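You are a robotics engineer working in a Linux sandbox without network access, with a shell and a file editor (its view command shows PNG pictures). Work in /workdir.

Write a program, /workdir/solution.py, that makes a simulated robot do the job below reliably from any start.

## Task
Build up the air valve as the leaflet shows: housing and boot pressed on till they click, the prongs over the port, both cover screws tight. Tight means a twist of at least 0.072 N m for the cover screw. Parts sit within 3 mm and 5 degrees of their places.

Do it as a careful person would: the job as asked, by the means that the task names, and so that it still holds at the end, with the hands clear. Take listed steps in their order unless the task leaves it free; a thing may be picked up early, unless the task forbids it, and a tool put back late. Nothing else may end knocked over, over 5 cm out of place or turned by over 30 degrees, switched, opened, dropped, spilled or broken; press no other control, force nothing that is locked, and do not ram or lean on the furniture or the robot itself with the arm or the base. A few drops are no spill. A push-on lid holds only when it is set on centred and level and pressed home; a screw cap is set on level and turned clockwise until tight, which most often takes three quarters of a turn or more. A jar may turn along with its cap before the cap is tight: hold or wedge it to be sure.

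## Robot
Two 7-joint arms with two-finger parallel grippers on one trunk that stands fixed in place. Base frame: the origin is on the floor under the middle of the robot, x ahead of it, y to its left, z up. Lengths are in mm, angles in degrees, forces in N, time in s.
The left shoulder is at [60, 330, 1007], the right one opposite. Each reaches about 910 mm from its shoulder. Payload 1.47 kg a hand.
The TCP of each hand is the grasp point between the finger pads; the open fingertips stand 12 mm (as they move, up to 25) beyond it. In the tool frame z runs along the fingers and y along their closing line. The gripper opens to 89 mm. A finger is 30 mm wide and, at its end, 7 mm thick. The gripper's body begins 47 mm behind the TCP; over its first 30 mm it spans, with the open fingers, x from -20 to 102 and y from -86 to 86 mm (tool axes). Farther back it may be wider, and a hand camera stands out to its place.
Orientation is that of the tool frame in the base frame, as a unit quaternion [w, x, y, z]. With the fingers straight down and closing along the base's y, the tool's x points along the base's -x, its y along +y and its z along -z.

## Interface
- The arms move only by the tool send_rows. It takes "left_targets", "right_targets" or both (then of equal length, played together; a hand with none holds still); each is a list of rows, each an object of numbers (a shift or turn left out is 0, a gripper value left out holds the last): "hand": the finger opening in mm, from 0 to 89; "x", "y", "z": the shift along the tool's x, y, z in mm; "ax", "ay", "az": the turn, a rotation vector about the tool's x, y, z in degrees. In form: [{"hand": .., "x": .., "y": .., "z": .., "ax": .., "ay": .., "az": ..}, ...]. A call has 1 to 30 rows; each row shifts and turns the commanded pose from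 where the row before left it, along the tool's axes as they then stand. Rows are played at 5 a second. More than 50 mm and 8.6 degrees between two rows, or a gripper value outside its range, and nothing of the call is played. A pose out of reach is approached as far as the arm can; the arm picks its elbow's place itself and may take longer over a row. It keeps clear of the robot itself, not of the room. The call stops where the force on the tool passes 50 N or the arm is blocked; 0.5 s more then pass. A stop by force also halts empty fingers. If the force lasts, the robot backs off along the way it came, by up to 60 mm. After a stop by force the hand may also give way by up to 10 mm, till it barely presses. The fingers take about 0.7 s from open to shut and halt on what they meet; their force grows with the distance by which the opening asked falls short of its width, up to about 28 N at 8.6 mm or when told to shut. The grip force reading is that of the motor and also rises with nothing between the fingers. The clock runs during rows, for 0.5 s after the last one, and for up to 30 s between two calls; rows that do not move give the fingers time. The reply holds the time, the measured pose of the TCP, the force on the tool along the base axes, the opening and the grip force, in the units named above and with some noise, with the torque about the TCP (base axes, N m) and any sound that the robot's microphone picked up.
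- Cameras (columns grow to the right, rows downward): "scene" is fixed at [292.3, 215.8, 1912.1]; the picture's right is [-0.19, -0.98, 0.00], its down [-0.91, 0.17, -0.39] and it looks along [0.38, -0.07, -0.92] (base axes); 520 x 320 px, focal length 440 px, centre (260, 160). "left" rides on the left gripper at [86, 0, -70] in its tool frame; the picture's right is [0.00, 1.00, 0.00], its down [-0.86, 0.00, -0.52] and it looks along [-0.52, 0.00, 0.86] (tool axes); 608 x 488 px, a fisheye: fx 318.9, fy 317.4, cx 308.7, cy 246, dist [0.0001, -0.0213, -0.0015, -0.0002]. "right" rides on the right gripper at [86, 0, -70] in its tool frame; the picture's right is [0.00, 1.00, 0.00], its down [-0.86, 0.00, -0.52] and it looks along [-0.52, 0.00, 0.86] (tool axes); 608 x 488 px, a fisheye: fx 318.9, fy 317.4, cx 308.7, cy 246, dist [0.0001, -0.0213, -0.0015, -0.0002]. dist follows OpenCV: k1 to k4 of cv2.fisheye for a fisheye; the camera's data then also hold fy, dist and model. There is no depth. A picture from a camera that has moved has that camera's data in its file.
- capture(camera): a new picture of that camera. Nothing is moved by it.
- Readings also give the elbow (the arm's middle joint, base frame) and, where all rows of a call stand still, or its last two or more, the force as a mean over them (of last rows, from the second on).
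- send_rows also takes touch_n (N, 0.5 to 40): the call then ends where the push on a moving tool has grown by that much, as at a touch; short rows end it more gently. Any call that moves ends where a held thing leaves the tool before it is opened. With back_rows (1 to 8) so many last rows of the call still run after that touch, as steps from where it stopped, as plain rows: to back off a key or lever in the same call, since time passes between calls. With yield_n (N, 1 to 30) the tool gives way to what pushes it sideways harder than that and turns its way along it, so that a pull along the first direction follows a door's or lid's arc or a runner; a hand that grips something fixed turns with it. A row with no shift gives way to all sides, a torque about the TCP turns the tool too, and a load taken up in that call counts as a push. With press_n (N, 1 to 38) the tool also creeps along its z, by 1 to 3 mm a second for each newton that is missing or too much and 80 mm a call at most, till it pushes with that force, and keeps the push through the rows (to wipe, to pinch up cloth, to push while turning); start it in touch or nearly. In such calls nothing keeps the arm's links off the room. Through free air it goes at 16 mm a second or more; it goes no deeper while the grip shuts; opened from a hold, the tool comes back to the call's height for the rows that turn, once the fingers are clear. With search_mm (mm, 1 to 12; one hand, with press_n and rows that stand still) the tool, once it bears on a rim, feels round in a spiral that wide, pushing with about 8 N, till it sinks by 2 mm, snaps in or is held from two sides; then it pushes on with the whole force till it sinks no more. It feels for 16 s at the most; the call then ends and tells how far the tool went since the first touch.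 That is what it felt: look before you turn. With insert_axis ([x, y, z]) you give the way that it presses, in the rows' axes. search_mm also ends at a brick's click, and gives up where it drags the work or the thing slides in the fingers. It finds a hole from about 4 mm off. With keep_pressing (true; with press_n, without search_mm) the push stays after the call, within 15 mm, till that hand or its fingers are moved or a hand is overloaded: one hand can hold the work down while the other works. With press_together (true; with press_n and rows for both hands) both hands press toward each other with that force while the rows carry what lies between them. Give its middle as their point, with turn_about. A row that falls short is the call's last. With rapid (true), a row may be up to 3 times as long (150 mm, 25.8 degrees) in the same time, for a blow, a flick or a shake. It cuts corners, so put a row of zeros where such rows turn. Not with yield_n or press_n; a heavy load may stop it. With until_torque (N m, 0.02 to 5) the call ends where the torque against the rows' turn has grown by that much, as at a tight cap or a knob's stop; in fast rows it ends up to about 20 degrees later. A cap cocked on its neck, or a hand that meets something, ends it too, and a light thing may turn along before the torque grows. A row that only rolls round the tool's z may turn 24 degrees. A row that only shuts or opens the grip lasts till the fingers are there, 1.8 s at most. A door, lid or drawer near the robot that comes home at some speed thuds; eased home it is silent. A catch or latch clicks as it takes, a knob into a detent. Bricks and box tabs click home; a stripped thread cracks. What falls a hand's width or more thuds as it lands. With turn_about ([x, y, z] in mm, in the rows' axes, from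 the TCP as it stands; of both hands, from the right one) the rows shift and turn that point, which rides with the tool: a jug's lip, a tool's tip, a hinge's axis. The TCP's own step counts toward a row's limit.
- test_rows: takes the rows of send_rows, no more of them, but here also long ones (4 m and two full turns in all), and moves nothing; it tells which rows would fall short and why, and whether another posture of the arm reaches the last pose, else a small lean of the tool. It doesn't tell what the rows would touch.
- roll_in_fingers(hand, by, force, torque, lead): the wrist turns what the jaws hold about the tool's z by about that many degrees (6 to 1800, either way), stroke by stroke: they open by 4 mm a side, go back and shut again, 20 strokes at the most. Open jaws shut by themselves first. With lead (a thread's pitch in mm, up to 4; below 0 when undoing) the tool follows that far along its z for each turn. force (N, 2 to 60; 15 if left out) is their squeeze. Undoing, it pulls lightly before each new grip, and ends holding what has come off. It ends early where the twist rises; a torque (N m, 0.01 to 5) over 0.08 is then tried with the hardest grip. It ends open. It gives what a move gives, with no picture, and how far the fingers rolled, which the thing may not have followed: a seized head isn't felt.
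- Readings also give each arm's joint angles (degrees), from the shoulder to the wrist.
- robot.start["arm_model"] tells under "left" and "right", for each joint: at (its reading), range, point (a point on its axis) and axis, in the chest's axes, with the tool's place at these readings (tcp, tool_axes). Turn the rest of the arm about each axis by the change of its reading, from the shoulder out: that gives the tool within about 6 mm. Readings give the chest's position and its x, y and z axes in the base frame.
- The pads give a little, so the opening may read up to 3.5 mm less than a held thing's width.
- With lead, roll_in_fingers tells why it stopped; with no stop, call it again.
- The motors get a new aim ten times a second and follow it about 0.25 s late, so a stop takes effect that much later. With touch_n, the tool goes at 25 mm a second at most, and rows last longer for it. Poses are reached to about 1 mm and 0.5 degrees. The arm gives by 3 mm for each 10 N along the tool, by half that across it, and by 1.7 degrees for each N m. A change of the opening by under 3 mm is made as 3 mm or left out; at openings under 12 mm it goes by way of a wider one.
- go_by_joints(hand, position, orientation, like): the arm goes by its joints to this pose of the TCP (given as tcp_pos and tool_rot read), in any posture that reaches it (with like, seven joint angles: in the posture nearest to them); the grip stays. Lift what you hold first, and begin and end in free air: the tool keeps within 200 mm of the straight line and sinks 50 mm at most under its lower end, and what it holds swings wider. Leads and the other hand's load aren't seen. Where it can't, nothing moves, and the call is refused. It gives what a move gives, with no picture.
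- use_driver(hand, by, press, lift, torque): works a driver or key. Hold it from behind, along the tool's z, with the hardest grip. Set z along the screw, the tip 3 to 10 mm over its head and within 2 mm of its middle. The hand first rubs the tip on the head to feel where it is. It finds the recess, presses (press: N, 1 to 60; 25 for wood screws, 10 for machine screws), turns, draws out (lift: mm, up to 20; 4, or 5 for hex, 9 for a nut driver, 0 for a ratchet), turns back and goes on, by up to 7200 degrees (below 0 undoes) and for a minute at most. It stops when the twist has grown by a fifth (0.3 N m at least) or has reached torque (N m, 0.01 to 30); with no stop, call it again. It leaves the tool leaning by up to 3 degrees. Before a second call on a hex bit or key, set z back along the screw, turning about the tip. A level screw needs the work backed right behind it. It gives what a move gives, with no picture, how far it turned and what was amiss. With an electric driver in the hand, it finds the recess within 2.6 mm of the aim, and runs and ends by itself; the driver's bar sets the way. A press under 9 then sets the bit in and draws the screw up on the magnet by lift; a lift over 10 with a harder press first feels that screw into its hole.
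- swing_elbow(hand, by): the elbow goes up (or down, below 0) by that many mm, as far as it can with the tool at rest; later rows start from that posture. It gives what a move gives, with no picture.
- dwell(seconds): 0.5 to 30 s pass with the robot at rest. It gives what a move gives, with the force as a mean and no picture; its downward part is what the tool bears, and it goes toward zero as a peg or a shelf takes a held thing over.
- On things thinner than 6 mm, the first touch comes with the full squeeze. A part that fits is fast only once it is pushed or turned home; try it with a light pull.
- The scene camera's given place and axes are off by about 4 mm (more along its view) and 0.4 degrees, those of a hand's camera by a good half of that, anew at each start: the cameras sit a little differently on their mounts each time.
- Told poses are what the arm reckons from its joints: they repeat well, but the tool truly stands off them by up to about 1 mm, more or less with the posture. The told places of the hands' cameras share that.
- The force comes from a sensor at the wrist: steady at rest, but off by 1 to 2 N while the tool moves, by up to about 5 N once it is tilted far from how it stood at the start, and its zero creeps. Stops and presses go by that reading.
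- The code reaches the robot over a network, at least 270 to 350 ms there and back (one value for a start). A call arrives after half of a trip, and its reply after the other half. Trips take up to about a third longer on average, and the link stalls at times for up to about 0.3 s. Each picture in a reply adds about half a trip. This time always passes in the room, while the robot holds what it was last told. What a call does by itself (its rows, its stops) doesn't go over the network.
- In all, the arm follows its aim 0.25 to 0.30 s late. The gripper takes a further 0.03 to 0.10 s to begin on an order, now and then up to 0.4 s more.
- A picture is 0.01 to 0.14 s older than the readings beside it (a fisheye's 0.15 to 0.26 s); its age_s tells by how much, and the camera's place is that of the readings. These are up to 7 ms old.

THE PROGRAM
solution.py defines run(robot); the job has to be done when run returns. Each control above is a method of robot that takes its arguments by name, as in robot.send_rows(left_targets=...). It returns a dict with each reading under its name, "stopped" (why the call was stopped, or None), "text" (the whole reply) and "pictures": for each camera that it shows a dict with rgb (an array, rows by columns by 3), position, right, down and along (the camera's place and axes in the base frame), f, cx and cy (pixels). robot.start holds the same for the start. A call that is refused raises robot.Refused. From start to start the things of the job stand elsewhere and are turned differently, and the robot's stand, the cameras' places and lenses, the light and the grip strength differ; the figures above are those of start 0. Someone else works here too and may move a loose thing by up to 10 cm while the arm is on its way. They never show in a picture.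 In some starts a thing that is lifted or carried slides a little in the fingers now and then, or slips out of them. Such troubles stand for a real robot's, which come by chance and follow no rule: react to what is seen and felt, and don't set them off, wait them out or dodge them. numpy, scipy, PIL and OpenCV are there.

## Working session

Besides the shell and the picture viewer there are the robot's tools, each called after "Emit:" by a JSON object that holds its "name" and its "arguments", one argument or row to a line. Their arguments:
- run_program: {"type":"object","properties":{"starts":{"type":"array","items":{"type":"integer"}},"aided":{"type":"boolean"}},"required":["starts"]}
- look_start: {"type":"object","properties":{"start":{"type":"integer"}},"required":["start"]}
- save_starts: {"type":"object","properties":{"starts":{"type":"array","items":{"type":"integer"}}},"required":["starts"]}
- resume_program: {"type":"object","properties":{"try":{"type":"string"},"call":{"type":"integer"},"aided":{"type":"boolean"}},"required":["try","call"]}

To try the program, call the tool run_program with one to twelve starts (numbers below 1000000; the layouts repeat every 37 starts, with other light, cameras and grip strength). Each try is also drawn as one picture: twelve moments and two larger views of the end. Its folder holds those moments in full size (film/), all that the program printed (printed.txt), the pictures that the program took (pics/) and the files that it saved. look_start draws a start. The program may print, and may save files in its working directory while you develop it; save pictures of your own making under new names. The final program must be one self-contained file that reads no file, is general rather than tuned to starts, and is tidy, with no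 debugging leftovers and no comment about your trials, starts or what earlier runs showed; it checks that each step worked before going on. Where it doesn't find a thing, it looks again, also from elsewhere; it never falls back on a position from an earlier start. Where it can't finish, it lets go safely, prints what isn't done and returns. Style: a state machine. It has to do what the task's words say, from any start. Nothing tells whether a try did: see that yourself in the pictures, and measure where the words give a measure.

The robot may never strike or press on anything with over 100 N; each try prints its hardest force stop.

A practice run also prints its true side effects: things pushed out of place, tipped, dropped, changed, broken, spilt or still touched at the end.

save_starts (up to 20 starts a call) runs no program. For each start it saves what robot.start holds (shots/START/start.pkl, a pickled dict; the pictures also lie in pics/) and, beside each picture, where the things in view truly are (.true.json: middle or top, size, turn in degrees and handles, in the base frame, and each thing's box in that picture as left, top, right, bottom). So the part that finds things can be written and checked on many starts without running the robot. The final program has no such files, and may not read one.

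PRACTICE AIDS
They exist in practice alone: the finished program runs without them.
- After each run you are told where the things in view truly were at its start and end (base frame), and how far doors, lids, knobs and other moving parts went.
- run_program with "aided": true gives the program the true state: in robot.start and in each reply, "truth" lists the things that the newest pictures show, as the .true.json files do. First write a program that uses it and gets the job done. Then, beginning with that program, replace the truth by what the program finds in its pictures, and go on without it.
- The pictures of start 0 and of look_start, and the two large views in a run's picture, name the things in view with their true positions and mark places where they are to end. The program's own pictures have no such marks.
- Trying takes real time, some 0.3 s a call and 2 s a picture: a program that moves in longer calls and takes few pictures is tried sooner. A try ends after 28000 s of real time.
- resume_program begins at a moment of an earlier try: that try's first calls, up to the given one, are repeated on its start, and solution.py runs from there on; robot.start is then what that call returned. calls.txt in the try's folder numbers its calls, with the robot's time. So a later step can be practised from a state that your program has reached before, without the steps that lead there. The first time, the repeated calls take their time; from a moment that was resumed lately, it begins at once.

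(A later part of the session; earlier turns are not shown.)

```bash
cd /workdir; cat src/h_job*
```

```text
# ------------------------------------------------------------------------------------- the job

SEARCH_ORDER = ({"screwdriver"}, {"piston housing"}, {"top cover"}, {"valve piston"},
                {"fibre gasket"}, {"piston spring"}, {"inlet spring"}, {"thrust ring"},
                {"inlet poppet", "rubber buffer", "dust boot"}, {"plunger", "cover screw"})
GUIDES = {"piston spring": ["piston housing"], "valve piston": ["piston housing"],
          "rubber buffer": ["valve piston"], "thrust ring": ["valve piston"],
          "top cover": ["piston housing"], "cover screw": ["piston housing", "top cover"],
          "plunger": ["top cover"], "dust boot": ["top cover"]}      # what each part goes into


def joint_merit(things, sightings):
    """How well the sightings explain things that look alike; no two can be in one place."""
    seen = [(apply(sighting.place, thing.shape.centre), thing.shape.profile[:, 0].max())
            for thing, sighting in zip(things, sightings) if sighting.place is not None]
    clash = any(np.linalg.norm((a - b)[:2]) < 0.8 * (radius_a + radius_b) + 3
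                for (a, radius_a), (b, radius_b) in itertools.combinations(seen, 2))
    return -1.0 if clash else sum(sighting.merit for sighting in sightings)


class Scene:
    """What is known of the bench."""

    def __init__(self, valve):
        self.valve = pose(valve[:3, 3], turn(bearing(valve[:3, 0]) * UP))
        self.board = self.valve @ inverse(FLANGE_ON_BOARD)
        self.board[2, 3] = BOARD_TOP
        self.parts = parts_in_order()
        self.things = [*self.parts, screwdriver()]
        self.cloth = self.leaflet = np.zeros((0, 3))

    def named(self, name):
        return next(part for part in self.parts if part.name == name)

    def due(self):
        """The part whose turn it is. Screws that the valve would shut in are moved first."""
        screws = [part for part in self.parts if part.shape is SCREW]
        first = []
        if all(screw.fitted for screw in screws):
            first = [screw for screw in screws if not screw.fast]
        elif not self.named("piston housing").fitted:
            first = [screw for screw in screws if screw.setbacks < 8 and self.behind_valve(screw)]
        return next(iter(first + [part for part in self.parts if not part.fitted]), None)

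    def behind_valve(self, part):
        if part.place is None:
            return False
        x, y, _ = apply(inverse(self.valve) @ part.place, part.shape.centre)
        return x > 45 and abs(y) < (125 if x < 110 else 75)

    def assembly(self):
        """The valve as far as it is built, as (shape, pose)."""
        return [(BODY, self.valve)] + [(p.shape, p.place) for p in self.parts if p.fitted]

    def fixed(self):
        solids = [(BOARD, self.board), *self.assembly()]
        return [apply(place, shape.skin) for shape, place in solids] + [self.leaflet]

    def loose(self, but=None):
        return [thing for thing in self.things
                if thing.place is not None and not thing.fitted and thing is not but]

    def relief(self, but=None):
        return Relief(self.board, [*self.fixed(), self.cloth, *(t.cloud for t in self.loose(but))])

    def finder(self, part, views, leave_out=()):
        fixed = self.fixed()
        return Finder(part, views, Relief(self.board, fixed),
                      fixed[1:] + [t.cloud for t in self.loose(part) if t not in leave_out])

    def rivals(self, part):
        """The parts that could be taken for this one."""
        return [other for other in self.parts
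                if not other.fitted and other.shape is not part.shape
                and set(other.colours) & set(part.colours)
                and 0.45 < other.shape.radius / part.shape.radius < 2.2]

    def seat(self, part):
        """The part's pose in the finished valve, lined up with the parts that it goes into."""
        seat = self.valve @ pose(part.seat)
        guides = [self.named(name) for name in GUIDES.get(part.name, ())]
        if guides:
            tops = [apply(g.place, [*part.seat[:2], g.shape.height]) for g in guides]
            seat[:2, 3] = np.mean(tops, 0)[:2]
            if not guides[0].shape.round:
                seat[:3, :3] = turn(bearing(guides[0].place[:3, 0]) * UP)
        return seat

    def unlike(self, part, view):
        """A mask of the view, without those pieces of the valve that have the part's colours."""
        mask, alike = view.open.copy(), [(BODY, self.valve)] * ("steel" in part.colours)
        alike += [(p.shape, p.place) for p in self.parts if p.fitted and p.colours == part.colours]
        for shape, place in alike:
            skin = apply(place, shape.skin)
            cover_up(view, mask, skin[view.unhidden(skin, self.assembly())])
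        return mask

    def on_valve(self, part, views):
        """The pose of a part at or near its seat; None if it is not seen there."""
        def attempt(guess, doubt):
            place, support = fit(part.shape, guess, views, doubt, self.assembly())
            sharpness = borne_out(support) / part.sharpness
            share = colour_share(part, place, views, masks, self.assembly())
            return min(sharpness, 1.25) * share / np.sqrt(part.solidity), sharpness, place

        seat, masks = self.seat(part), [self.unlike(part, view) for view in views]
        merit, sharpness, place = attempt(seat, (2, 2, 2, 3, 3, 3))
        if sharpness < 0.8 or merit < 0.45:
            guesses = [seat @ pose(height * UP, stance) for height in span(-4, part.lead_in - 4, 7)
                       for stance in stances(part.shape, (0, 15, 30), [0], 60)]
            guesses += resting_guesses(part, views, masks, Relief(self.board, self.fixed()),
                                       seat[:3, 3])
            merit, _, place = max([(1.25 * merit, sharpness, place)]
                                  + [attempt(guess, (4, 4, 4, 8, 8, 8)) for guess in guesses],
                                  key=lambda found: found[0])
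        return place if merit > 0.4 else None

    def is_seated(self, part):
        """Whether the part was seen at its seat; springs have more play than the rest."""
        offset = inverse(self.seat(part)) @ part.place
        play = 1.7 if "spring" in part.name else 1.0
        unpressed = part.leeway if part.press and not part.fast else 0.0
        return (np.linalg.norm(offset[:2, 3]) < 3 * play and tilt_of(offset) < 6.5 * play
                and offset[2, 3] < 2.5 * play + unpressed)

    def search(self, views):
        """Finds all loose things roughly, the most distinct ones first."""
        xs, ys = (self.board[i, 3] + np.arange(*BENCH[2 * i:2 * i + 2], 2.5) for i in (0, 1))
        self.leaflet = apply(find_leaflet(views, self.board), LEAFLET_STAND)
        for thing in self.loose():
            thing.place = None
        for names in SEARCH_ORDER:
            group = [thing for thing in self.things if thing.name in names and not thing.fitted]
            choices = [self.finder(thing, views).search(xs, ys, 1 + (thing.shape is SCREW))
                       for thing in group]
            best = max(itertools.product(*choices), key=functools.partial(joint_merit, group))
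            for thing, sighting in zip(group, best):
                thing.place = sighting.place
        blue = mosaic(views, [view.colours["blue"] for view in views], xs, ys, TABLE_TOP + 20)
        blue = cv2.morphologyEx(np.uint8(blue > 0.5), cv2.MORPH_OPEN, disc(4))
        cloth = lattice(xs, ys, [TABLE_TOP + 50])[blue.ravel() > 0]
        self.cloth = cloth[np.linalg.norm((cloth - self.valve[:3, 3])[:, :2], axis=1) > 200]


def overview(eye):
    """The tool's pose with its camera at the eye, looking about straight down."""
    rotation = tool_rotation(turn([0, -18, 0]) @ -UP, 0)
    return pose(eye - rotation @ CAMERA_PLACE, rotation)


class State(Enum):
    ORIENT = auto()
    SURVEY = auto()
    LOCATE = auto()
    DRAG = auto()
    PICK = auto()
    PUT_DOWN = auto()
    AIM = auto()
    SEAT = auto()
    PRESS = auto()
    VERIFY = auto()
    TIGHTEN = auto()
    RECOVER = auto()
    FINISH = auto()
    DONE = auto()


class Groping:
    """Where a seat may still be, as the odds of small level offsets from where it was seen."""

    def __init__(self, closing):
        self.offsets = lattice(*[span(-5, 5, 0.25)] * 2, [0])
        along = unit(np.cross(closing, UP))     # a part's place is less sure along the pads
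        spread = np.square(self.offsets @ closing / 0.7) + np.square(self.offsets @ along / 1.1)
        self.odds, self.highest = (1 + spread / 4) ** -3, -np.inf

    @property
    def best(self):
        return self.offsets[self.odds.argmax()]

    def missed(self, offset):
        """Notes a try that stopped too high; if it went deeper than others, the seat is near."""
        distance = np.linalg.norm((self.offsets - offset)[:, :2], axis=1)
        self.odds *= 1 - 0.97 * np.exp(-0.5 * (distance / 0.75) ** 4)
        if offset[2] < self.highest - 2.8:
            self.odds *= np.exp(-0.5 * (distance / 1.2) ** 2) + 0.02
        self.highest = max(self.highest, offset[2])


class Job:
    """The state machine: each state is a method that returns the next state."""

    MOST_SETBACKS = 14          # for one part
    TIGHT = 0.08                # N m at the wrist; a little more than the screws need

    def __init__(self, robot):
        self.robot = robot
        self.arms = [Arm(robot, "left"), Arm(robot, "right")]
        self.arm = self.arms[0]     # the one at work; the other stays aside
        self.scene = self.part = None
        self.views = []             # the last close looks at the part
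        self.plan = None            # only while the part is held
        self.orientings = self.surveys = 0

    def run(self):
        state = State.ORIENT
        while state is not State.DONE:
            try:
                state = getattr(self, state.name.lower())()
            except (Trouble, self.robot.Refused) as trouble:
                print(f"{state.name}: {trouble}")
                state = State.RECOVER

    def next_state(self):
        """Takes up the part whose turn it is."""
        if self.scene is None:
            return State.ORIENT if self.orientings < 4 else State.FINISH
        self.part = self.scene.due()
        if self.part is None or self.part.setbacks > self.MOST_SETBACKS:
            return State.FINISH
        if self.part.fitted:
            return State.TIGHTEN
        if self.part.place is None:
            return State.SURVEY
        reach = np.linalg.norm((self.part.place - self.scene.valve)[:2, 3])
        return State.VERIFY if reach < 65 and self.part.place[2, 3] > 800 else State.LOCATE

    # What several states share

    def planner(self):
        return Planner(self.part, self.scene.seat(self.part), self.scene.relief(self.part),
                       self.arms)

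    def nearest_arm(self, point):
        return min(self.arms, key=lambda arm: np.linalg.norm(arm.shoulder - point)
                   - 40 * (arm is self.arm))

    def travel(self, arm, goal, gap=None):
        """Takes the arm, with what it holds, to the goal; the other one goes aside first."""
        relief = self.scene.relief(self.part if self.plan else None)
        load = apply(self.plan.hold, self.part.shape.skin[::3]) if self.plan else np.zeros((0, 3))
        if arm is not self.arm:
            self.travel(self.arm, self.arm.home)
            self.arm = arm
        goal, opening = arm.leaned(goal, -1), arm.gap if gap is None else gap
        up, over = route(arm, relief, goal, opening, load)
        if relief.clearance(goal, np.vstack(hand_points(round(opening))), 8) > 0:
            arm.move(up, over, goal, gap=gap)
            return
        arm.move(up, over, gap=gap)
        if arm.feel(goal, 6, step=5):
            raise Trouble(f"the {arm.name} hand met something on its way down")

    def inspect(self, arm, cloud):
        """Close views of the top of a cloud of points; more of them after setbacks."""
        top, views = cloud[cloud[:, 2] >= np.percentile(cloud[:, 2], 50)], []
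        for tool in lookouts(arm, self.scene.relief(), top[::1 + len(top) // 60],
                             2 + min(self.part.setbacks // 2, 2)):
            self.travel(arm, tool, OPEN)
            views.append(classify(arm.look(), self.scene.board))
        if not views:
            raise Trouble("there is no place to look from")
        return views

    def check_hold(self):
        """Makes sure that the part is in the fingers; returns by how much it has moved there."""
        plan, shape, hold = self.plan, self.part.shape, self.plan.hold
        if isinstance(plan.site, Site):
            hold, shown = pose_in_hand(shape, hold, self.arm.look())
            self.arm.dropped |= plan.site.ask > 0 and shown < 0.05
        if not plan.holding:
            raise Trouble(f"the {self.part.name} is not in the fingers")
        self.plan = replace(plan, hold=hold)
        return np.linalg.norm(apply(hold - plan.hold, shape.skin), axis=1).max()

    def let_go(self):
        """Opens the fingers as far as there is room and lifts them clear of the part."""
        arm, part, relief = self.arm, self.part, self.scene.relief(self.part)
        width = max(arm.gap, self.plan.site.width if isinstance(self.plan.site, Site) else 0)
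        roomy = [gap for gap in (width + 9, width + 6)
                 if relief.clearance(arm.tool, hand_points(round(gap))[0], 1) > -1]
        part.place, self.plan = arm.tool @ self.plan.hold, None
        arm.grip(max(*roomy, width + 4, 14))
        arm.rise(10, step=5)
        arm.rise(max(5, part.cloud[:, 2].max() + 12 - lowest_finger(arm.aim, arm.gap)))

    # The states

    def orient(self):
        """Finds the board and the valve body, and calibrates the cameras on the body's flange."""
        self.orientings += 1
        for arm in [arm for arm in self.arms if not arm.park()]:
            arm.park()
        views = []
        for arm in self.arms:
            arm.mount, arm.zoom = np.eye(4), 1.0
            arm.move(overview([630 - 30 * self.orientings, 180 * arm.side, 1180]), gap=OPEN)
            views.append(classify(arm.look(), pose([620, 30, BOARD_TOP])))
            arm.move(arm.home)
        board = fit(BOARD, find_board(views), views, (8, 8, 0.3, 0.05, 0.05, 2))[0]
        flange, views = pose([*board[:2, 3], BOARD_TOP], board) @ FLANGE_ON_BOARD, []
        for arm in self.arms:
            outward = arm.outward(flange[:3, 3])
            for distance, lean, twist in ((70, 0, -90), (70, 0, 0), (70, 0, 90), (80, 25, 0)):
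                along = turn(lean * np.cross(outward, UP)) @ -UP
                arm.move(arm.leaned(pose(flange[:3, 3] - distance * along,
                                         tool_rotation(along, bearing(outward) + twist)), 3))
                views.append(arm.look())
            arm.move(raised(arm.aim, 60), arm.home)
        flange, support = calibrate(FLANGE, flange, views)
        if borne_out(support) < 0.3:
            raise Trouble("the valve body was not found")
        self.scene = Scene(flange)
        return self.next_state()

    def survey(self):
        """Looks over the whole bench, each time from somewhat other places."""
        shift, views = 30 * min(self.surveys, 1) * heading(140 * self.surveys), []
        self.surveys += 1
        for arm in sorted(self.arms, key=lambda arm: arm is not self.arm):
            for x, y in ((-90, 60), (90, 100), (90, 300), (-90, 300)):
                eye = apply(self.scene.board, [x, y * arm.side, 315]) + shift
                self.travel(arm, arm.leaned(overview(eye), 3), OPEN)
                views.append(classify(arm.look(), self.scene.board))
        self.scene.search(views)
        if self.part.place is None and self.part is self.scene.due():
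            print(f"The {self.part.name} was not seen on the bench.")
            self.part.ruled_out.clear()
            self.part.setbacks += 1
            return State.VERIFY
        return self.next_state()

    def locate(self):
        """Looks closely at the part; if it is not where it was, looks round that place."""
        scene, part = self.scene, self.part
        spot = apply(part.place, part.shape.centre)
        self.views = self.inspect(self.nearest_arm(spot), part.cloud)
        finder = scene.finder(part, self.views)
        sighting = finder.examine(spot, 4)
        for rival in scene.rivals(part):
            other = scene.finder(rival, self.views, [part]).examine(spot)
            if other.convincing and other.merit > sighting.merit + 0.3:
                print(f"What was taken for the {part.name} is the {rival.name}.")
                elsewhere = rival.place is not None and np.linalg.norm(
                    (rival.place - other.place)[:2, 3]) > 25
                part.place, rival.place = rival.place if elsewhere else None, other.place
                break
        else:
            if sighting.convincing:
                part.place = sighting.place
                return State.PICK
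            print(f"The {part.name} is not where it was.")
            sighting = finder.search(*(spot[:2, None] + np.arange(-125, 125, 2.5)))[0]
            part.place = sighting.place if sighting.convincing else None
        if part.setbacks % 2:
            part.ruled_out.append(spot)
        part.setbacks += 1
        return self.next_state()

    def drag(self):
        """Draws a screw out from behind the valve, where the fingers cannot close on it."""
        screw, planner = self.part, self.planner()
        (_, stroke), arm = min(((planner.drag(arm, self.scene.relief()), arm) for arm in self.arms),
                               key=lambda option: option[0][0])
        if len(stroke) < 2:
            screw.setbacks += 3
            raise Trouble("a screw is out of the fingers' reach")
        self.travel(arm, raised(stroke[0], 20), 0)
        arm.move(raised(stroke[0], 12))
        arm.steady(raised(stroke[0], 12), 0.6)
        arm.feel(raised(stroke[0], -5), 3, step=2)
        start = arm.tool
        stroke = [start] + [raised(tool, (start - stroke[0])[2, 3]) for tool in stroke[1:]]
        arm.play([tool for ends in itertools.pairwise(stroke) for tool in arm.path(*ends, 4)],
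                 touch_n=12)
        screw.place = shifted(screw.place, (arm.tool - start)[:3, 3] * [0.8, 0.8, 0])
        screw.setbacks += 1
        arm.rise(25)
        return State.LOCATE

    def pick(self):
        """Takes the part, after a last look from just above it."""
        part, planner = self.part, self.planner()
        in_turn = part is next(other for other in self.scene.parts if not other.fitted)
        plan = planner.plan() if in_turn else planner.relay()
        if not plan and part.shape is SCREW and self.scene.behind_valve(part):
            return State.DRAG
        if not plan:
            part.setbacks += 3
            raise Trouble(f"no way was found to take the {part.name}")
        arm, closing = plan.arm, plan.pick[:3, 1]
        if self.views[0].arm is not arm:
            self.views = self.inspect(arm, part.cloud)
        depth = part.cloud[:, 2].max() - lowest_finger(plan.pick, plan.opening)
        back = (depth + 4) * unit(UP - closing * closing[2])
        self.travel(arm, shifted(plan.pick, back + 12 * UP), plan.opening)
        view, doubt = classify(arm.look(), self.scene.board), (2, 2, 0.1, 0.5, 0.5, 2)
        part.shunned.append(plan.pick)
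        if self.scene.finder(part, [view]).refine(part.place, doubt).sharpness < 0.45:
            raise Trouble(f"the {part.name} is no longer seen under the hand")
        place = self.scene.finder(part, [*self.views, view]).refine(part.place, doubt).place
        grasp, part.place = place @ inverse(part.place) @ plan.pick, place

        arm.move(shifted(grasp, back))
        arm.steady(shifted(grasp, back), 0.6)
        grasp = self.reach_down(grasp, planner.relief)
        error = inverse(arm.tool) @ grasp
        error = pose(error[:3, 3] * [1, 0, 1], turn(turn_of(error) * [0, 1, 0]))
        arm.grip(plan.site.ask)
        if not plan.holding:
            arm.grip(plan.opening)
            raise Trouble(f"the fingers did not close well on the {part.name}")
        self.plan = replace(plan, pick=arm.tool, hold=error @ plan.hold)
        arm.rise(8, step=4)
        arm.rise(22)
        swayed = self.check_hold() > 6
        part.shunned.pop()
        return State.AIM if plan.final and not (swayed and part.setbacks < 6) else State.PUT_DOWN

    def reach_down(self, grasp, relief):
        """Lowers the open fingers round the part and returns where they belong.

        Where the fingertips come close to the bench, they take their height from a touch on it.
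        """
        arm = self.arm
        room = relief.clearance(grasp, hand_points(round(arm.gap))[0], -1)
        if not arm.feel(raised(grasp, -room - 2.5) if room < 2.5 else grasp, 3, step=2.5):
            return grasp if room >= 2.5 else arm.tool
        excess = (arm.tool - grasp)[2, 3] + (room if room < 2.5 else 0)
        if excess > 2.6:
            raise Trouble(f"the fingers met something on the way to the {self.part.name}")
        closing_sink = max(tip_length(self.part.sites[0].width) - tip_length(arm.gap), 0)
        arm.rise(max(room if room < 2.5 else 0.7, closing_sink + 0.4))
        return raised(grasp, excess if room < 2.5 else 0)

    def put_down(self):
        """Sets the part on a free spot, or back where it was, to take it anew."""
        plan = self.plan
        if plan.final:
            plan = self.planner().to_rest(plan) or replace(plan, goal=plan.pick @ plan.hold)
        self.plan = replace(plan, final=False)
        self.travel(self.arm, raised(plan.target, 14))
        self.check_hold()
        self.arm.feel(raised(self.plan.target, -4), step=2)
        self.let_go()
        self.part.shunned.clear()
        self.part.setbacks += 1
        return self.next_state()

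    def aim(self):
        """Brings the part over its seat, allowing for the way it sits in the fingers."""
        planner, near = self.planner(), self.plan.target
        for _ in range(4):
            plan = planner.to_seat(self.plan, near)
            if not plan:
                break
            self.plan, near = plan, plan.target
            above = self.arm.leaned(raised(plan.target, self.part.lead_in + 4), -1)
            if np.linalg.norm((above - self.arm.aim)[:3, 3]) < 2:
                return State.SEAT
            self.travel(self.arm, above)
            if self.check_hold() > 6 and self.part.setbacks < 6:
                break
        print(f"The {self.part.name} has shifted in the fingers.")
        return State.PUT_DOWN

    def seat(self):
        """Lowers the part by touch; where it stops too high, tries a little to each side."""
        arm, part = self.arm, self.part
        groping, height = Groping(self.plan.target[:3, 1]), part.lead_in + 1
        if part.shape is SCREW:     # the cover beside the hole tells where the screw's tip is
            rim = COVER_TOP - part.seat[2]
            offset = self.lower(5.5 * unit([*part.seat[:2], 0]), height)
            error = np.clip(offset[2] - rim, -3, 3)
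            self.plan = replace(self.plan, goal=raised(self.plan.goal, error))
            groping.missed([*offset[:2], rim])
            arm.rise(4)
        plan = self.plan
        for _ in range(4):
            for _ in range(1 if part.snug else 6):
                offset = self.lower(groping.best, height)
                if offset[2] < part.leeway:
                    self.let_go()
                    return State.VERIFY
                groping.missed(offset)
                height = max(min(part.lead_in + 1, offset[2] + 7), offset[2] + 4)
                arm.rise(height - offset[2])
            if self.check_hold() > 2.5:
                part.setbacks += 1
                return State.AIM
            self.plan = plan
        raise Trouble(f"the {part.name} would not go in")

    def lower(self, aside, height):
        """Comes down beside the goal; returns the part's offset from the goal where it stops."""
        arm, part, plan = self.arm, self.part, self.plan

        def offset():
            return (arm.tool @ plan.hold - plan.goal)[:3, 3]

        target = shifted(plan.target, aside)
        arm.move(raised(target, height))
        arm.steady(raised(target, height))
        arm.feel(raised(target, -2.5), step=2)
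        if part.snug and offset()[2] > part.leeway and plan.holding:
            arm.push(8, search_mm=3)
        elif 0 < offset()[2] - part.leeway < 1.5:
            arm.feel(raised(target, -2.5), 3.5, step=1)
        if not plan.holding:
            raise Trouble(f"the {part.name} left the fingers")
        return offset()

    def verify(self):
        """Looks whether the part sits where it belongs; one that does not is taken again."""
        scene, part = self.scene, self.part
        part.place = seat = scene.seat(part)
        self.views = self.inspect(self.nearest_arm(seat[:3, 3]) if part.setbacks % 2 else self.arm,
                                  part.cloud)
        part.place = scene.on_valve(part, self.views)
        if part.fast and (part.place is None or not scene.is_seated(part)):
            part.place = seat
        if part.place is None or not scene.is_seated(part):
            print(f"The {part.name} is not on its seat.")
            part.setbacks += 1
            lost = part.place is None or part.setbacks > self.MOST_SETBACKS
            return self.next_state() if lost else State.PICK
        if part.press and not part.fast and part.presses < 3:
            return State.PRESS
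        if not part.shape.round:
            level = pose(part.place[:3, 3], turn(bearing(part.place[:3, 0]) * UP))
            part.place = fit(part.shape, level, self.views, (2, 2, 1, 0.02, 0.02, 3),
                             scene.assembly())[0]
        part.fitted = True
        return self.next_state()

    def press(self):
        """Presses the part on with the fingertips till it clicks."""
        part = self.part
        part.presses += 1
        arm, tool = self.planner().press()
        self.travel(arm, raised(tool, 22), part.press.width)
        arm.move(raised(tool, 14))
        arm.steady(raised(tool, 14))
        arm.feel(raised(tool, -5), 3, step=2)
        part.fast = any(arm.push(force, 1) for force in (20, 27, 34))
        arm.rise(22)
        return State.VERIFY

    def tighten(self):
        """Turns a screw down between the pads and checks its twist with the hardest grip.

        The fingertips hover just over the cover, so that they keep hold of the low head.
        """
        screw = self.part
        head = np.append(self.scene.seat(screw)[:2, 3], self.scene.valve[2, 3] + COVER_TOP)
        arm = min(self.arms, key=lambda arm: np.linalg.norm(arm.shoulder - head))
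        rotation = tool_rotation(-UP, bearing(arm.outward(head)))
        tool = arm.leaned(pose(head + tip_length(16) * UP, rotation), 0.0)
        screw.fitted = False        # after a trouble it is looked at anew
        self.travel(arm, raised(tool, 25), 16)
        arm.move(raised(tool, 14))
        arm.steady(raised(tool, 14))
        arm.feel(raised(tool, -3), step=2)
        for hover, by in [(1.2, 1440)] + [(0.5, 900)] * 5:
            arm.push(4, hover)
            stopped = arm.roll_screw(by, self.TIGHT - 0.002)
            arm.grip(14)
            arm.unwind()
            if stopped and self.holds_twist():
                arm.rise(22)
                screw.fitted = screw.fast = True
                return self.next_state()
        screw.setbacks += 3
        raise Trouble("a screw does not get tight")

    def holds_twist(self):
        """Whether the screw stands the full twist; it then gets what the pads can still give."""
        arm = self.arm
        arm.push(4, 0.2)
        tight = arm.grip(0) > 5 and "torque" in (arm.roll(40, 2, until_torque=self.TIGHT) or "")
        if tight:
            arm.roll(30, 2)
        arm.grip(14)
        return tight

    def recover(self):
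        """Gets the hand clear after a trouble; what it still holds is then put down."""
        arm, part = self.arm, self.part
        if part:
            part.setbacks += 1
        if self.plan and not self.plan.holding:
            part.place, self.plan = arm.tool @ self.plan.hold, None
            fall = self.scene.relief(part).clearance(part.place, part.shape.skin, 0)
            part.place = raised(part.place, -fall)
        elif part and not self.plan and not part.fitted and part.setbacks % 5 == 4:
            part.place = None       # what was taken for it may be something else
        with contextlib.suppress(Trouble, self.robot.Refused):
            if not self.plan and arm.gap < 14:
                arm.grip(14)
            arm.aim = arm.tool
            arm.rise(40, step=10)
        if self.plan and part.setbacks <= self.MOST_SETBACKS + 2:
            self.plan = replace(self.plan, final=True)
            return State.PUT_DOWN
        return self.next_state()

    def finish(self):
        """Takes the hands clear and tells what, if anything, is not done."""
        with contextlib.suppress(Trouble, self.robot.Refused):
            if self.plan:
                self.arm.feel(raised(self.arm.aim, TABLE_TOP - self.arm.aim[2, 3]))
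                self.let_go()
            if self.scene:
                self.travel(self.arm, self.arm.home, OPEN)
        parts = self.scene.parts if self.scene else parts_in_order()
        undone = [f"fit the {part.name}" for part in parts if not part.fitted]
        undone += [f"{'press home' if part.press else 'tighten'} the {part.name}" for part in parts
                   if (part.press or part.shape is SCREW) and not part.fast]
        print("Not done: " + ", ".join(undone) if undone else "The valve is built up.")
        return State.DONE


def run(robot):
    Job(robot).run()
```

```bash
cd /workdir; cat src/d_arm.py src/e_bench.py
```

```text
# ------------------------------------------------------------------------------------ the arms

FINGERS_DOWN = np.diag([1.0, -1.0, -1.0])       # the camera is on the side away from the robot
UPPER_ARM, FOREARM, FOREARM_BEND, ARM_LENGTH = 297.7, 351.1, 12.75, 646.0
WRIST_BACK, WRIST_SIDE = 246.7, 76.0
ELBOW_UP = [0, -10, 0, 100, 0, 100, 0]
OPEN = 89.0
GIVE = 0.3          # mm for each newton along the tool


def dot(a, b):
    return np.sum(a * b, -1, keepdims=True)


def angles(a, b):
    return np.degrees(np.arccos(np.clip(dot(a, b)[..., 0], -1, 1)))


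def tool_rotation(direction, twist):
    """Fingers along `direction`, rolled by `twist` from the posture with the camera outward."""
    return swing(-UP, direction) @ turn(twist * UP) @ FINGERS_DOWN


def twist_of(tools):
    across, along = tools[..., :3, 0], tools[..., :3, 2]
    level = across + across[..., 2:] * (along - UP) / (1.0001 - along[..., 2:])
    return np.degrees(np.arctan2(level[..., 1], level[..., 0]))


class Arm:
    """One arm with its gripper and camera. `tool` is the measured pose, `aim` the commanded one."""

    def __init__(self, robot, name):
        self.robot, self.name = robot, name
        self.side = 1 if name == "left" else -1
        self.shoulder = (np.array(robot.start["chest position"])
                         + robot.start["arm_model"][name]["point"][1])
        self.home = pose([350, 480 * self.side, 1080], FINGERS_DOWN)
        self.mount, self.zoom = np.eye(4), 1.0      # corrections of the camera's told data
        self.dropped = False                        # since the fingers were last told to move
        self.read(robot.start)
        self.aim = self.tool

    def read(self, reply):
        w, x, y, z = reply[f"{self.name}_tool_rot"]
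        self.tool = pose(reply[f"{self.name}_tcp_pos"],
                         Rotation.from_quat([x, y, z, w]).as_matrix())
        self.gap = reply[f"{self.name}_finger_gap"]
        self.force = np.array(reply[f"{self.name}_ft_force"])
        self.reply = reply

    def outward(self, point):
        return unit((point - self.shoulder) * [1, 1, 0])

    def twist(self, tools):
        """The tool's roll against the posture with the camera straight outward."""
        outward = self.outward(tools[..., :3, 3])
        return wrap(twist_of(tools) - np.degrees(np.arctan2(outward[..., 1], outward[..., 0])))

    def wrist(self, tools):
        """For tool poses: the hand's root, the wrist joint, and the forearm's direction."""
        along, back = tools[..., :3, 2], tools[..., :3, 3] - WRIST_BACK * tools[..., :3, 2]
        side = -self.outward(back)
        for _ in range(3):
            wrist = back + WRIST_SIDE * side
            stretch = np.linalg.norm(wrist - self.shoulder, axis=-1, keepdims=True)
            cosine = (stretch ** 2 + FOREARM ** 2 - UPPER_ARM ** 2) / (2 * stretch * FOREARM)
            pitch = (np.arcsin((wrist - self.shoulder)[..., 2:] / stretch)
                     - np.arccos(np.clip(cosine, -1, 1)) - np.radians(FOREARM_BEND))
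            forearm = np.cos(pitch) * self.outward(wrist) + np.sin(pitch) * UP
            side = -unit(forearm - dot(forearm, along) * along)
        return back, wrist, forearm

    def posture(self, tools):
        """For tool poses: how much farther the arm could stretch, and its three wrist angles."""
        along, (_, wrist, forearm) = tools[..., :3, 2], self.wrist(tools)
        ahead = unit(forearm - dot(forearm, along) * along)
        below = forearm[..., 2:] * self.outward(wrist) - dot(forearm, self.outward(wrist)) * UP
        return (ARM_LENGTH - np.linalg.norm(wrist - self.shoulder, axis=-1),
                angles(unit(along - dot(along, forearm) * forearm), below),
                angles(forearm, along), angles(tools[..., :3, 0], ahead))

    def effort(self, tools):
        """How awkward tool poses are for this arm; infinite where it cannot take them."""
        slack, roll, bend, spin = self.posture(tools)
        possible = ((slack > 1) & (roll < 130) & (bend > 18) & (bend < 150) & (spin < 158)
                    & (abs(self.twist(tools)) < 162))
        effort = ((spin / 130) ** 2 + (roll / 110) ** 2 + np.clip(1 - slack / 12, 0, 1)
                  + np.clip(2 - bend / 18, 0, 1) + (angles(tools[..., :3, 2], -UP) / 50) ** 2)
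        return np.where(possible, effort, np.inf)

    def effort_of_lift(self, tools, by):
        """The effort at these poses or that much higher, whichever is the greater."""
        lift = np.array([np.zeros((4, 4)), pose(by * UP) - np.eye(4)])
        return self.effort(tools + lift[:, None]).max(0)

    def leaned(self, tool, slack=0.0):
        """The pose, leaned outward about the fingertips as far as the arm's length asks."""
        tips = apply(tool, [0, 0, 25])
        axis = np.cross(self.outward(tips), UP)
        for lean in range(70):
            candidate = turned(tool, lean * axis, tips)
            if self.posture(candidate)[0] >= slack:
                return candidate
        raise Trouble("a place is out of reach")

    def path(self, start, goal, step):
        """Poses from the start to the goal, on a way that keeps the last joint off its stop."""
        first, last = (np.r_[end[:3, 3], turn_of(swing(-UP, end[:3, 2])),
                             bearing(self.outward(end[:3, 3])) + self.twist(end)]
                       for end in (start, goal))
        change = last - first
        count = max(np.linalg.norm(change[:3]) / step,
                    (np.linalg.norm(change[3:6]) + abs(change[6])) / 8)
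        return [pose(between[:3], tool_rotation(turn(between[3:6]) @ -UP, between[6]))
                for between in np.linspace(first, last, int(np.ceil(count)) + 1)[1:-1]] + [goal]

    def play(self, poses, gap=None, gap_at=0, **options):
        """Runs through the poses; returns why the arm stopped early, or None."""
        rows, ends, last = [], [], self.aim
        for index, goal in enumerate(poses):
            change = inverse(last) @ goal
            count = int(max(np.linalg.norm(change[:3, 3]) / 49,
                            np.linalg.norm(turn_of(change)) / 8.5)) + 1
            for left in range(count, 0, -1):
                change = inverse(last) @ goal
                shift, rotation = change[:3, 3] / left, turn_of(change) / left
                rows.append(dict(zip(("x", "y", "z", "ax", "ay", "az"),
                                     map(float, (*shift, *rotation)))))
                last = last @ pose(shift, turn(rotation))
                ends.append(last)
                if gap is not None and index == gap_at and left == count:
                    rows[-1]["hand"] = float(np.clip(gap, 0, OPEN))
        for first in range(0, len(rows), 30):
            reply = self.robot.send_rows(**{f"{self.name}_targets": rows[first:first + 30]},
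                                         **options)
            self.read(reply)
            self.dropped = (self.dropped and gap is None) or "left the tool" in reply["text"]
            self.aim = ends[first:first + 30][-1]
            drift = inverse(self.aim) @ self.tool
            if reply["stopped"] or "press_n" in options or np.linalg.norm(drift[:3, 3]) > 3:
                self.aim = self.tool
            elif len(rows) > 1:
                self.aim = self.aim @ pose(0.25 * drift[:3, 3], turn(0.25 * turn_of(drift)))
            if reply["stopped"]:
                return reply["stopped"]
        return None

    def move(self, *goals, gap=None):
        """Moves through free air; the fingers take the opening on the way to the second goal."""
        legs = [[self.leaned(tool, -2.0) for tool in self.path(start, goal, 40)]
                for start, goal in zip([self.aim, *goals], goals)]
        poses = [tool for leg in legs for tool in (*leg, leg[-1])][:-1]
        stopped = self.play(poses, gap, len(legs[0]) if len(legs) > 1 else 0)
        if stopped:
            raise Trouble(f"the {self.name} hand was stopped: {stopped}")
        if np.linalg.norm(self.tool[:3, 3] - poses[-1][:3, 3]) > 6:
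            raise Trouble(f"the {self.name} hand fell short")

    def steady(self, goal, tolerance=0.35):
        """Comes down on the goal again till the hand stands exactly over it."""
        for _ in range(4):
            if np.linalg.norm((goal - self.tool)[:2, 3]) < tolerance:
                return
            self.move(raised(goal, 4), goal)

    def feel(self, goal, force=2.5, step=4.0):
        """Moves slowly towards the goal; tells whether something was touched on the way."""
        return bool(self.play(self.path(self.aim, goal, step), touch_n=force))

    def grip(self, gap):
        self.play([self.aim], gap)
        return self.gap

    def roll(self, by, step=8.0, **options):
        """Turns the hand about its own axis; returns why it stopped early, or None."""
        return self.play([self.aim @ pose(rotation=turn(share * UP))
                          for share in span(0, by, step)[1:]], **options)

    def unwind(self):
        """Brings the last joint to the middle of its range."""
        self.roll(sum(self.reply[f"{self.name} joints allow a turn about the tool's z of"]) / 2)

    def roll_screw(self, by, torque):
        """Turns a screw between the pads, stroke by stroke; returns why it stopped, or None."""
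        self.read(self.robot.roll_in_fingers(hand=self.name, by=by, lead=0.1, torque=torque))
        self.aim = self.tool
        return self.reply["stopped"]

    def rise(self, by, step=20.0):
        """Goes straight up, keeping its orientation as long as the arm's length allows."""
        stopped = self.play([self.leaned(raised(self.aim, height), -2.0)
                             for height in span(0, by, step)[1:]])
        if stopped:
            raise Trouble(f"the {self.name} hand was stopped: {stopped}")

    def push(self, force, lift=0.0, **options):
        """Pushes straight down, then backs off to `lift` above the place reached.

        Tells whether a click was heard.
        """
        self.play([self.aim] * 8, press_n=force, insert_axis=(-self.aim[2, :3]).tolist(), **options)
        clicked = any(sound in self.reply["text"] for sound in ("snap", "click"))
        height, give = self.tool[2, 3] + lift, GIVE * force
        for _ in range(4):
            self.play([raised(self.aim, height - self.tool[2, 3] + give)])
            if self.tool[2, 3] > height - 0.2:
                break
            give = 0.0
        self.aim = self.tool
        return clicked

    def park(self):
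        """Puts the hand aside, with the elbow up and the last joint in the middle of its range."""
        x, y, z, w = Rotation.from_matrix(self.home[:3, :3]).as_quat()
        try:
            self.read(self.robot.go_by_joints(hand=self.name, position=self.home[:3, 3].tolist(),
                                              orientation=[w, x, y, z], like=ELBOW_UP))
        except self.robot.Refused:
            return False
        self.aim = self.tool
        return True

    def look(self):
        self.play([self.aim])
        return View(self.robot.capture(camera=self.name)["pictures"][self.name], self)

# ----------------------------------------------------------------------------------- the bench

BENCH = (-186, 180, -520, 520)      # where loose things are looked for, in the board's frame


def disc(radius):
    return cv2.getStructuringElement(cv2.MORPH_ELLIPSE, (2 * radius + 1,) * 2)


class Relief:
    """A height map in cells of 1 mm: the table and the things on it."""

    def __init__(self, board, clouds):
        self.board, self.origin = board, np.round(board[:2, 3]) - [400, 700]
        self.z = np.full((800, 1400), TABLE_TOP, np.float32)
        for cloud in clouds:
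            np.maximum.at(self.z, self.cells(cloud), cloud[:, 2].astype(np.float32))
        self.z = cv2.morphologyEx(self.z, cv2.MORPH_CLOSE, np.ones((3, 3), np.uint8))
        self.padded = {0: self.z}

    def cells(self, points):
        return tuple(np.clip(points[..., i] - self.origin[i] + 0.5, 0, size - 1).astype(int)
                     for i, size in enumerate(self.z.shape))

    def height(self, points, margin=0):
        """The greatest height within the margin of each point; with a negative one, the least."""
        if margin not in self.padded:
            spread = cv2.dilate if margin > 0 else cv2.erode
            self.padded[margin] = spread(self.z, disc(abs(margin)))
        return self.padded[margin][self.cells(points)]

    def clearance(self, places, points, margin):
        """How far the points, carried to each of the poses, stay above everything."""
        world = points @ places[..., :3, :3].swapaxes(-1, -2) + places[..., None, :3, 3]
        return (world[..., 2] - self.height(world, margin)).min(-1)

    def hides(self, points, eye):
        rays = points[:, None] + unit(eye - points)[:, None] * np.r_[2:30:2, 30:170:5][:, None]
        return (self.height(rays) > rays[..., 2] + 1.5).any(1)

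    def free_spots(self, radius, count):
        """Level places of the bench with the most room round them, near the robot if possible."""
        level = np.zeros(self.z.shape, np.uint8)
        spots = apply(self.board, lattice(np.arange(BENCH[0] - 30, 70), np.arange(-400, 400), [0]))
        level[self.cells(spots)] = 1
        level[cv2.morphologyEx(self.z, cv2.MORPH_GRADIENT, disc(1)) > 1.5] = 0
        spots = apply(self.board, lattice(span(BENCH[0] + 32, 40, 6), span(-330, 330, 6), [0]))
        room = cv2.distanceTransform(level, cv2.DIST_L2, 5)[self.cells(spots)]
        spots[:, 2] = self.height(spots)
        worth = (np.minimum(room, radius + 25) - 0.1 * (self.height(spots, 60) - TABLE_TOP)
                 - 0.04 * np.hypot(np.maximum(abs(spots[:, 0] - 520) - 40, 0), 0.4 * spots[:, 1]))
        worth[(room < radius) | (spots[:, 2] > BOARD_TOP + 1.5)] = -np.inf
        chosen = []
        while len(chosen) < count and np.isfinite(worth.max()):
            chosen.append(spots[worth.argmax()])
            worth[np.linalg.norm(spots - chosen[-1], axis=1) < 90] = -np.inf
        return chosen
```

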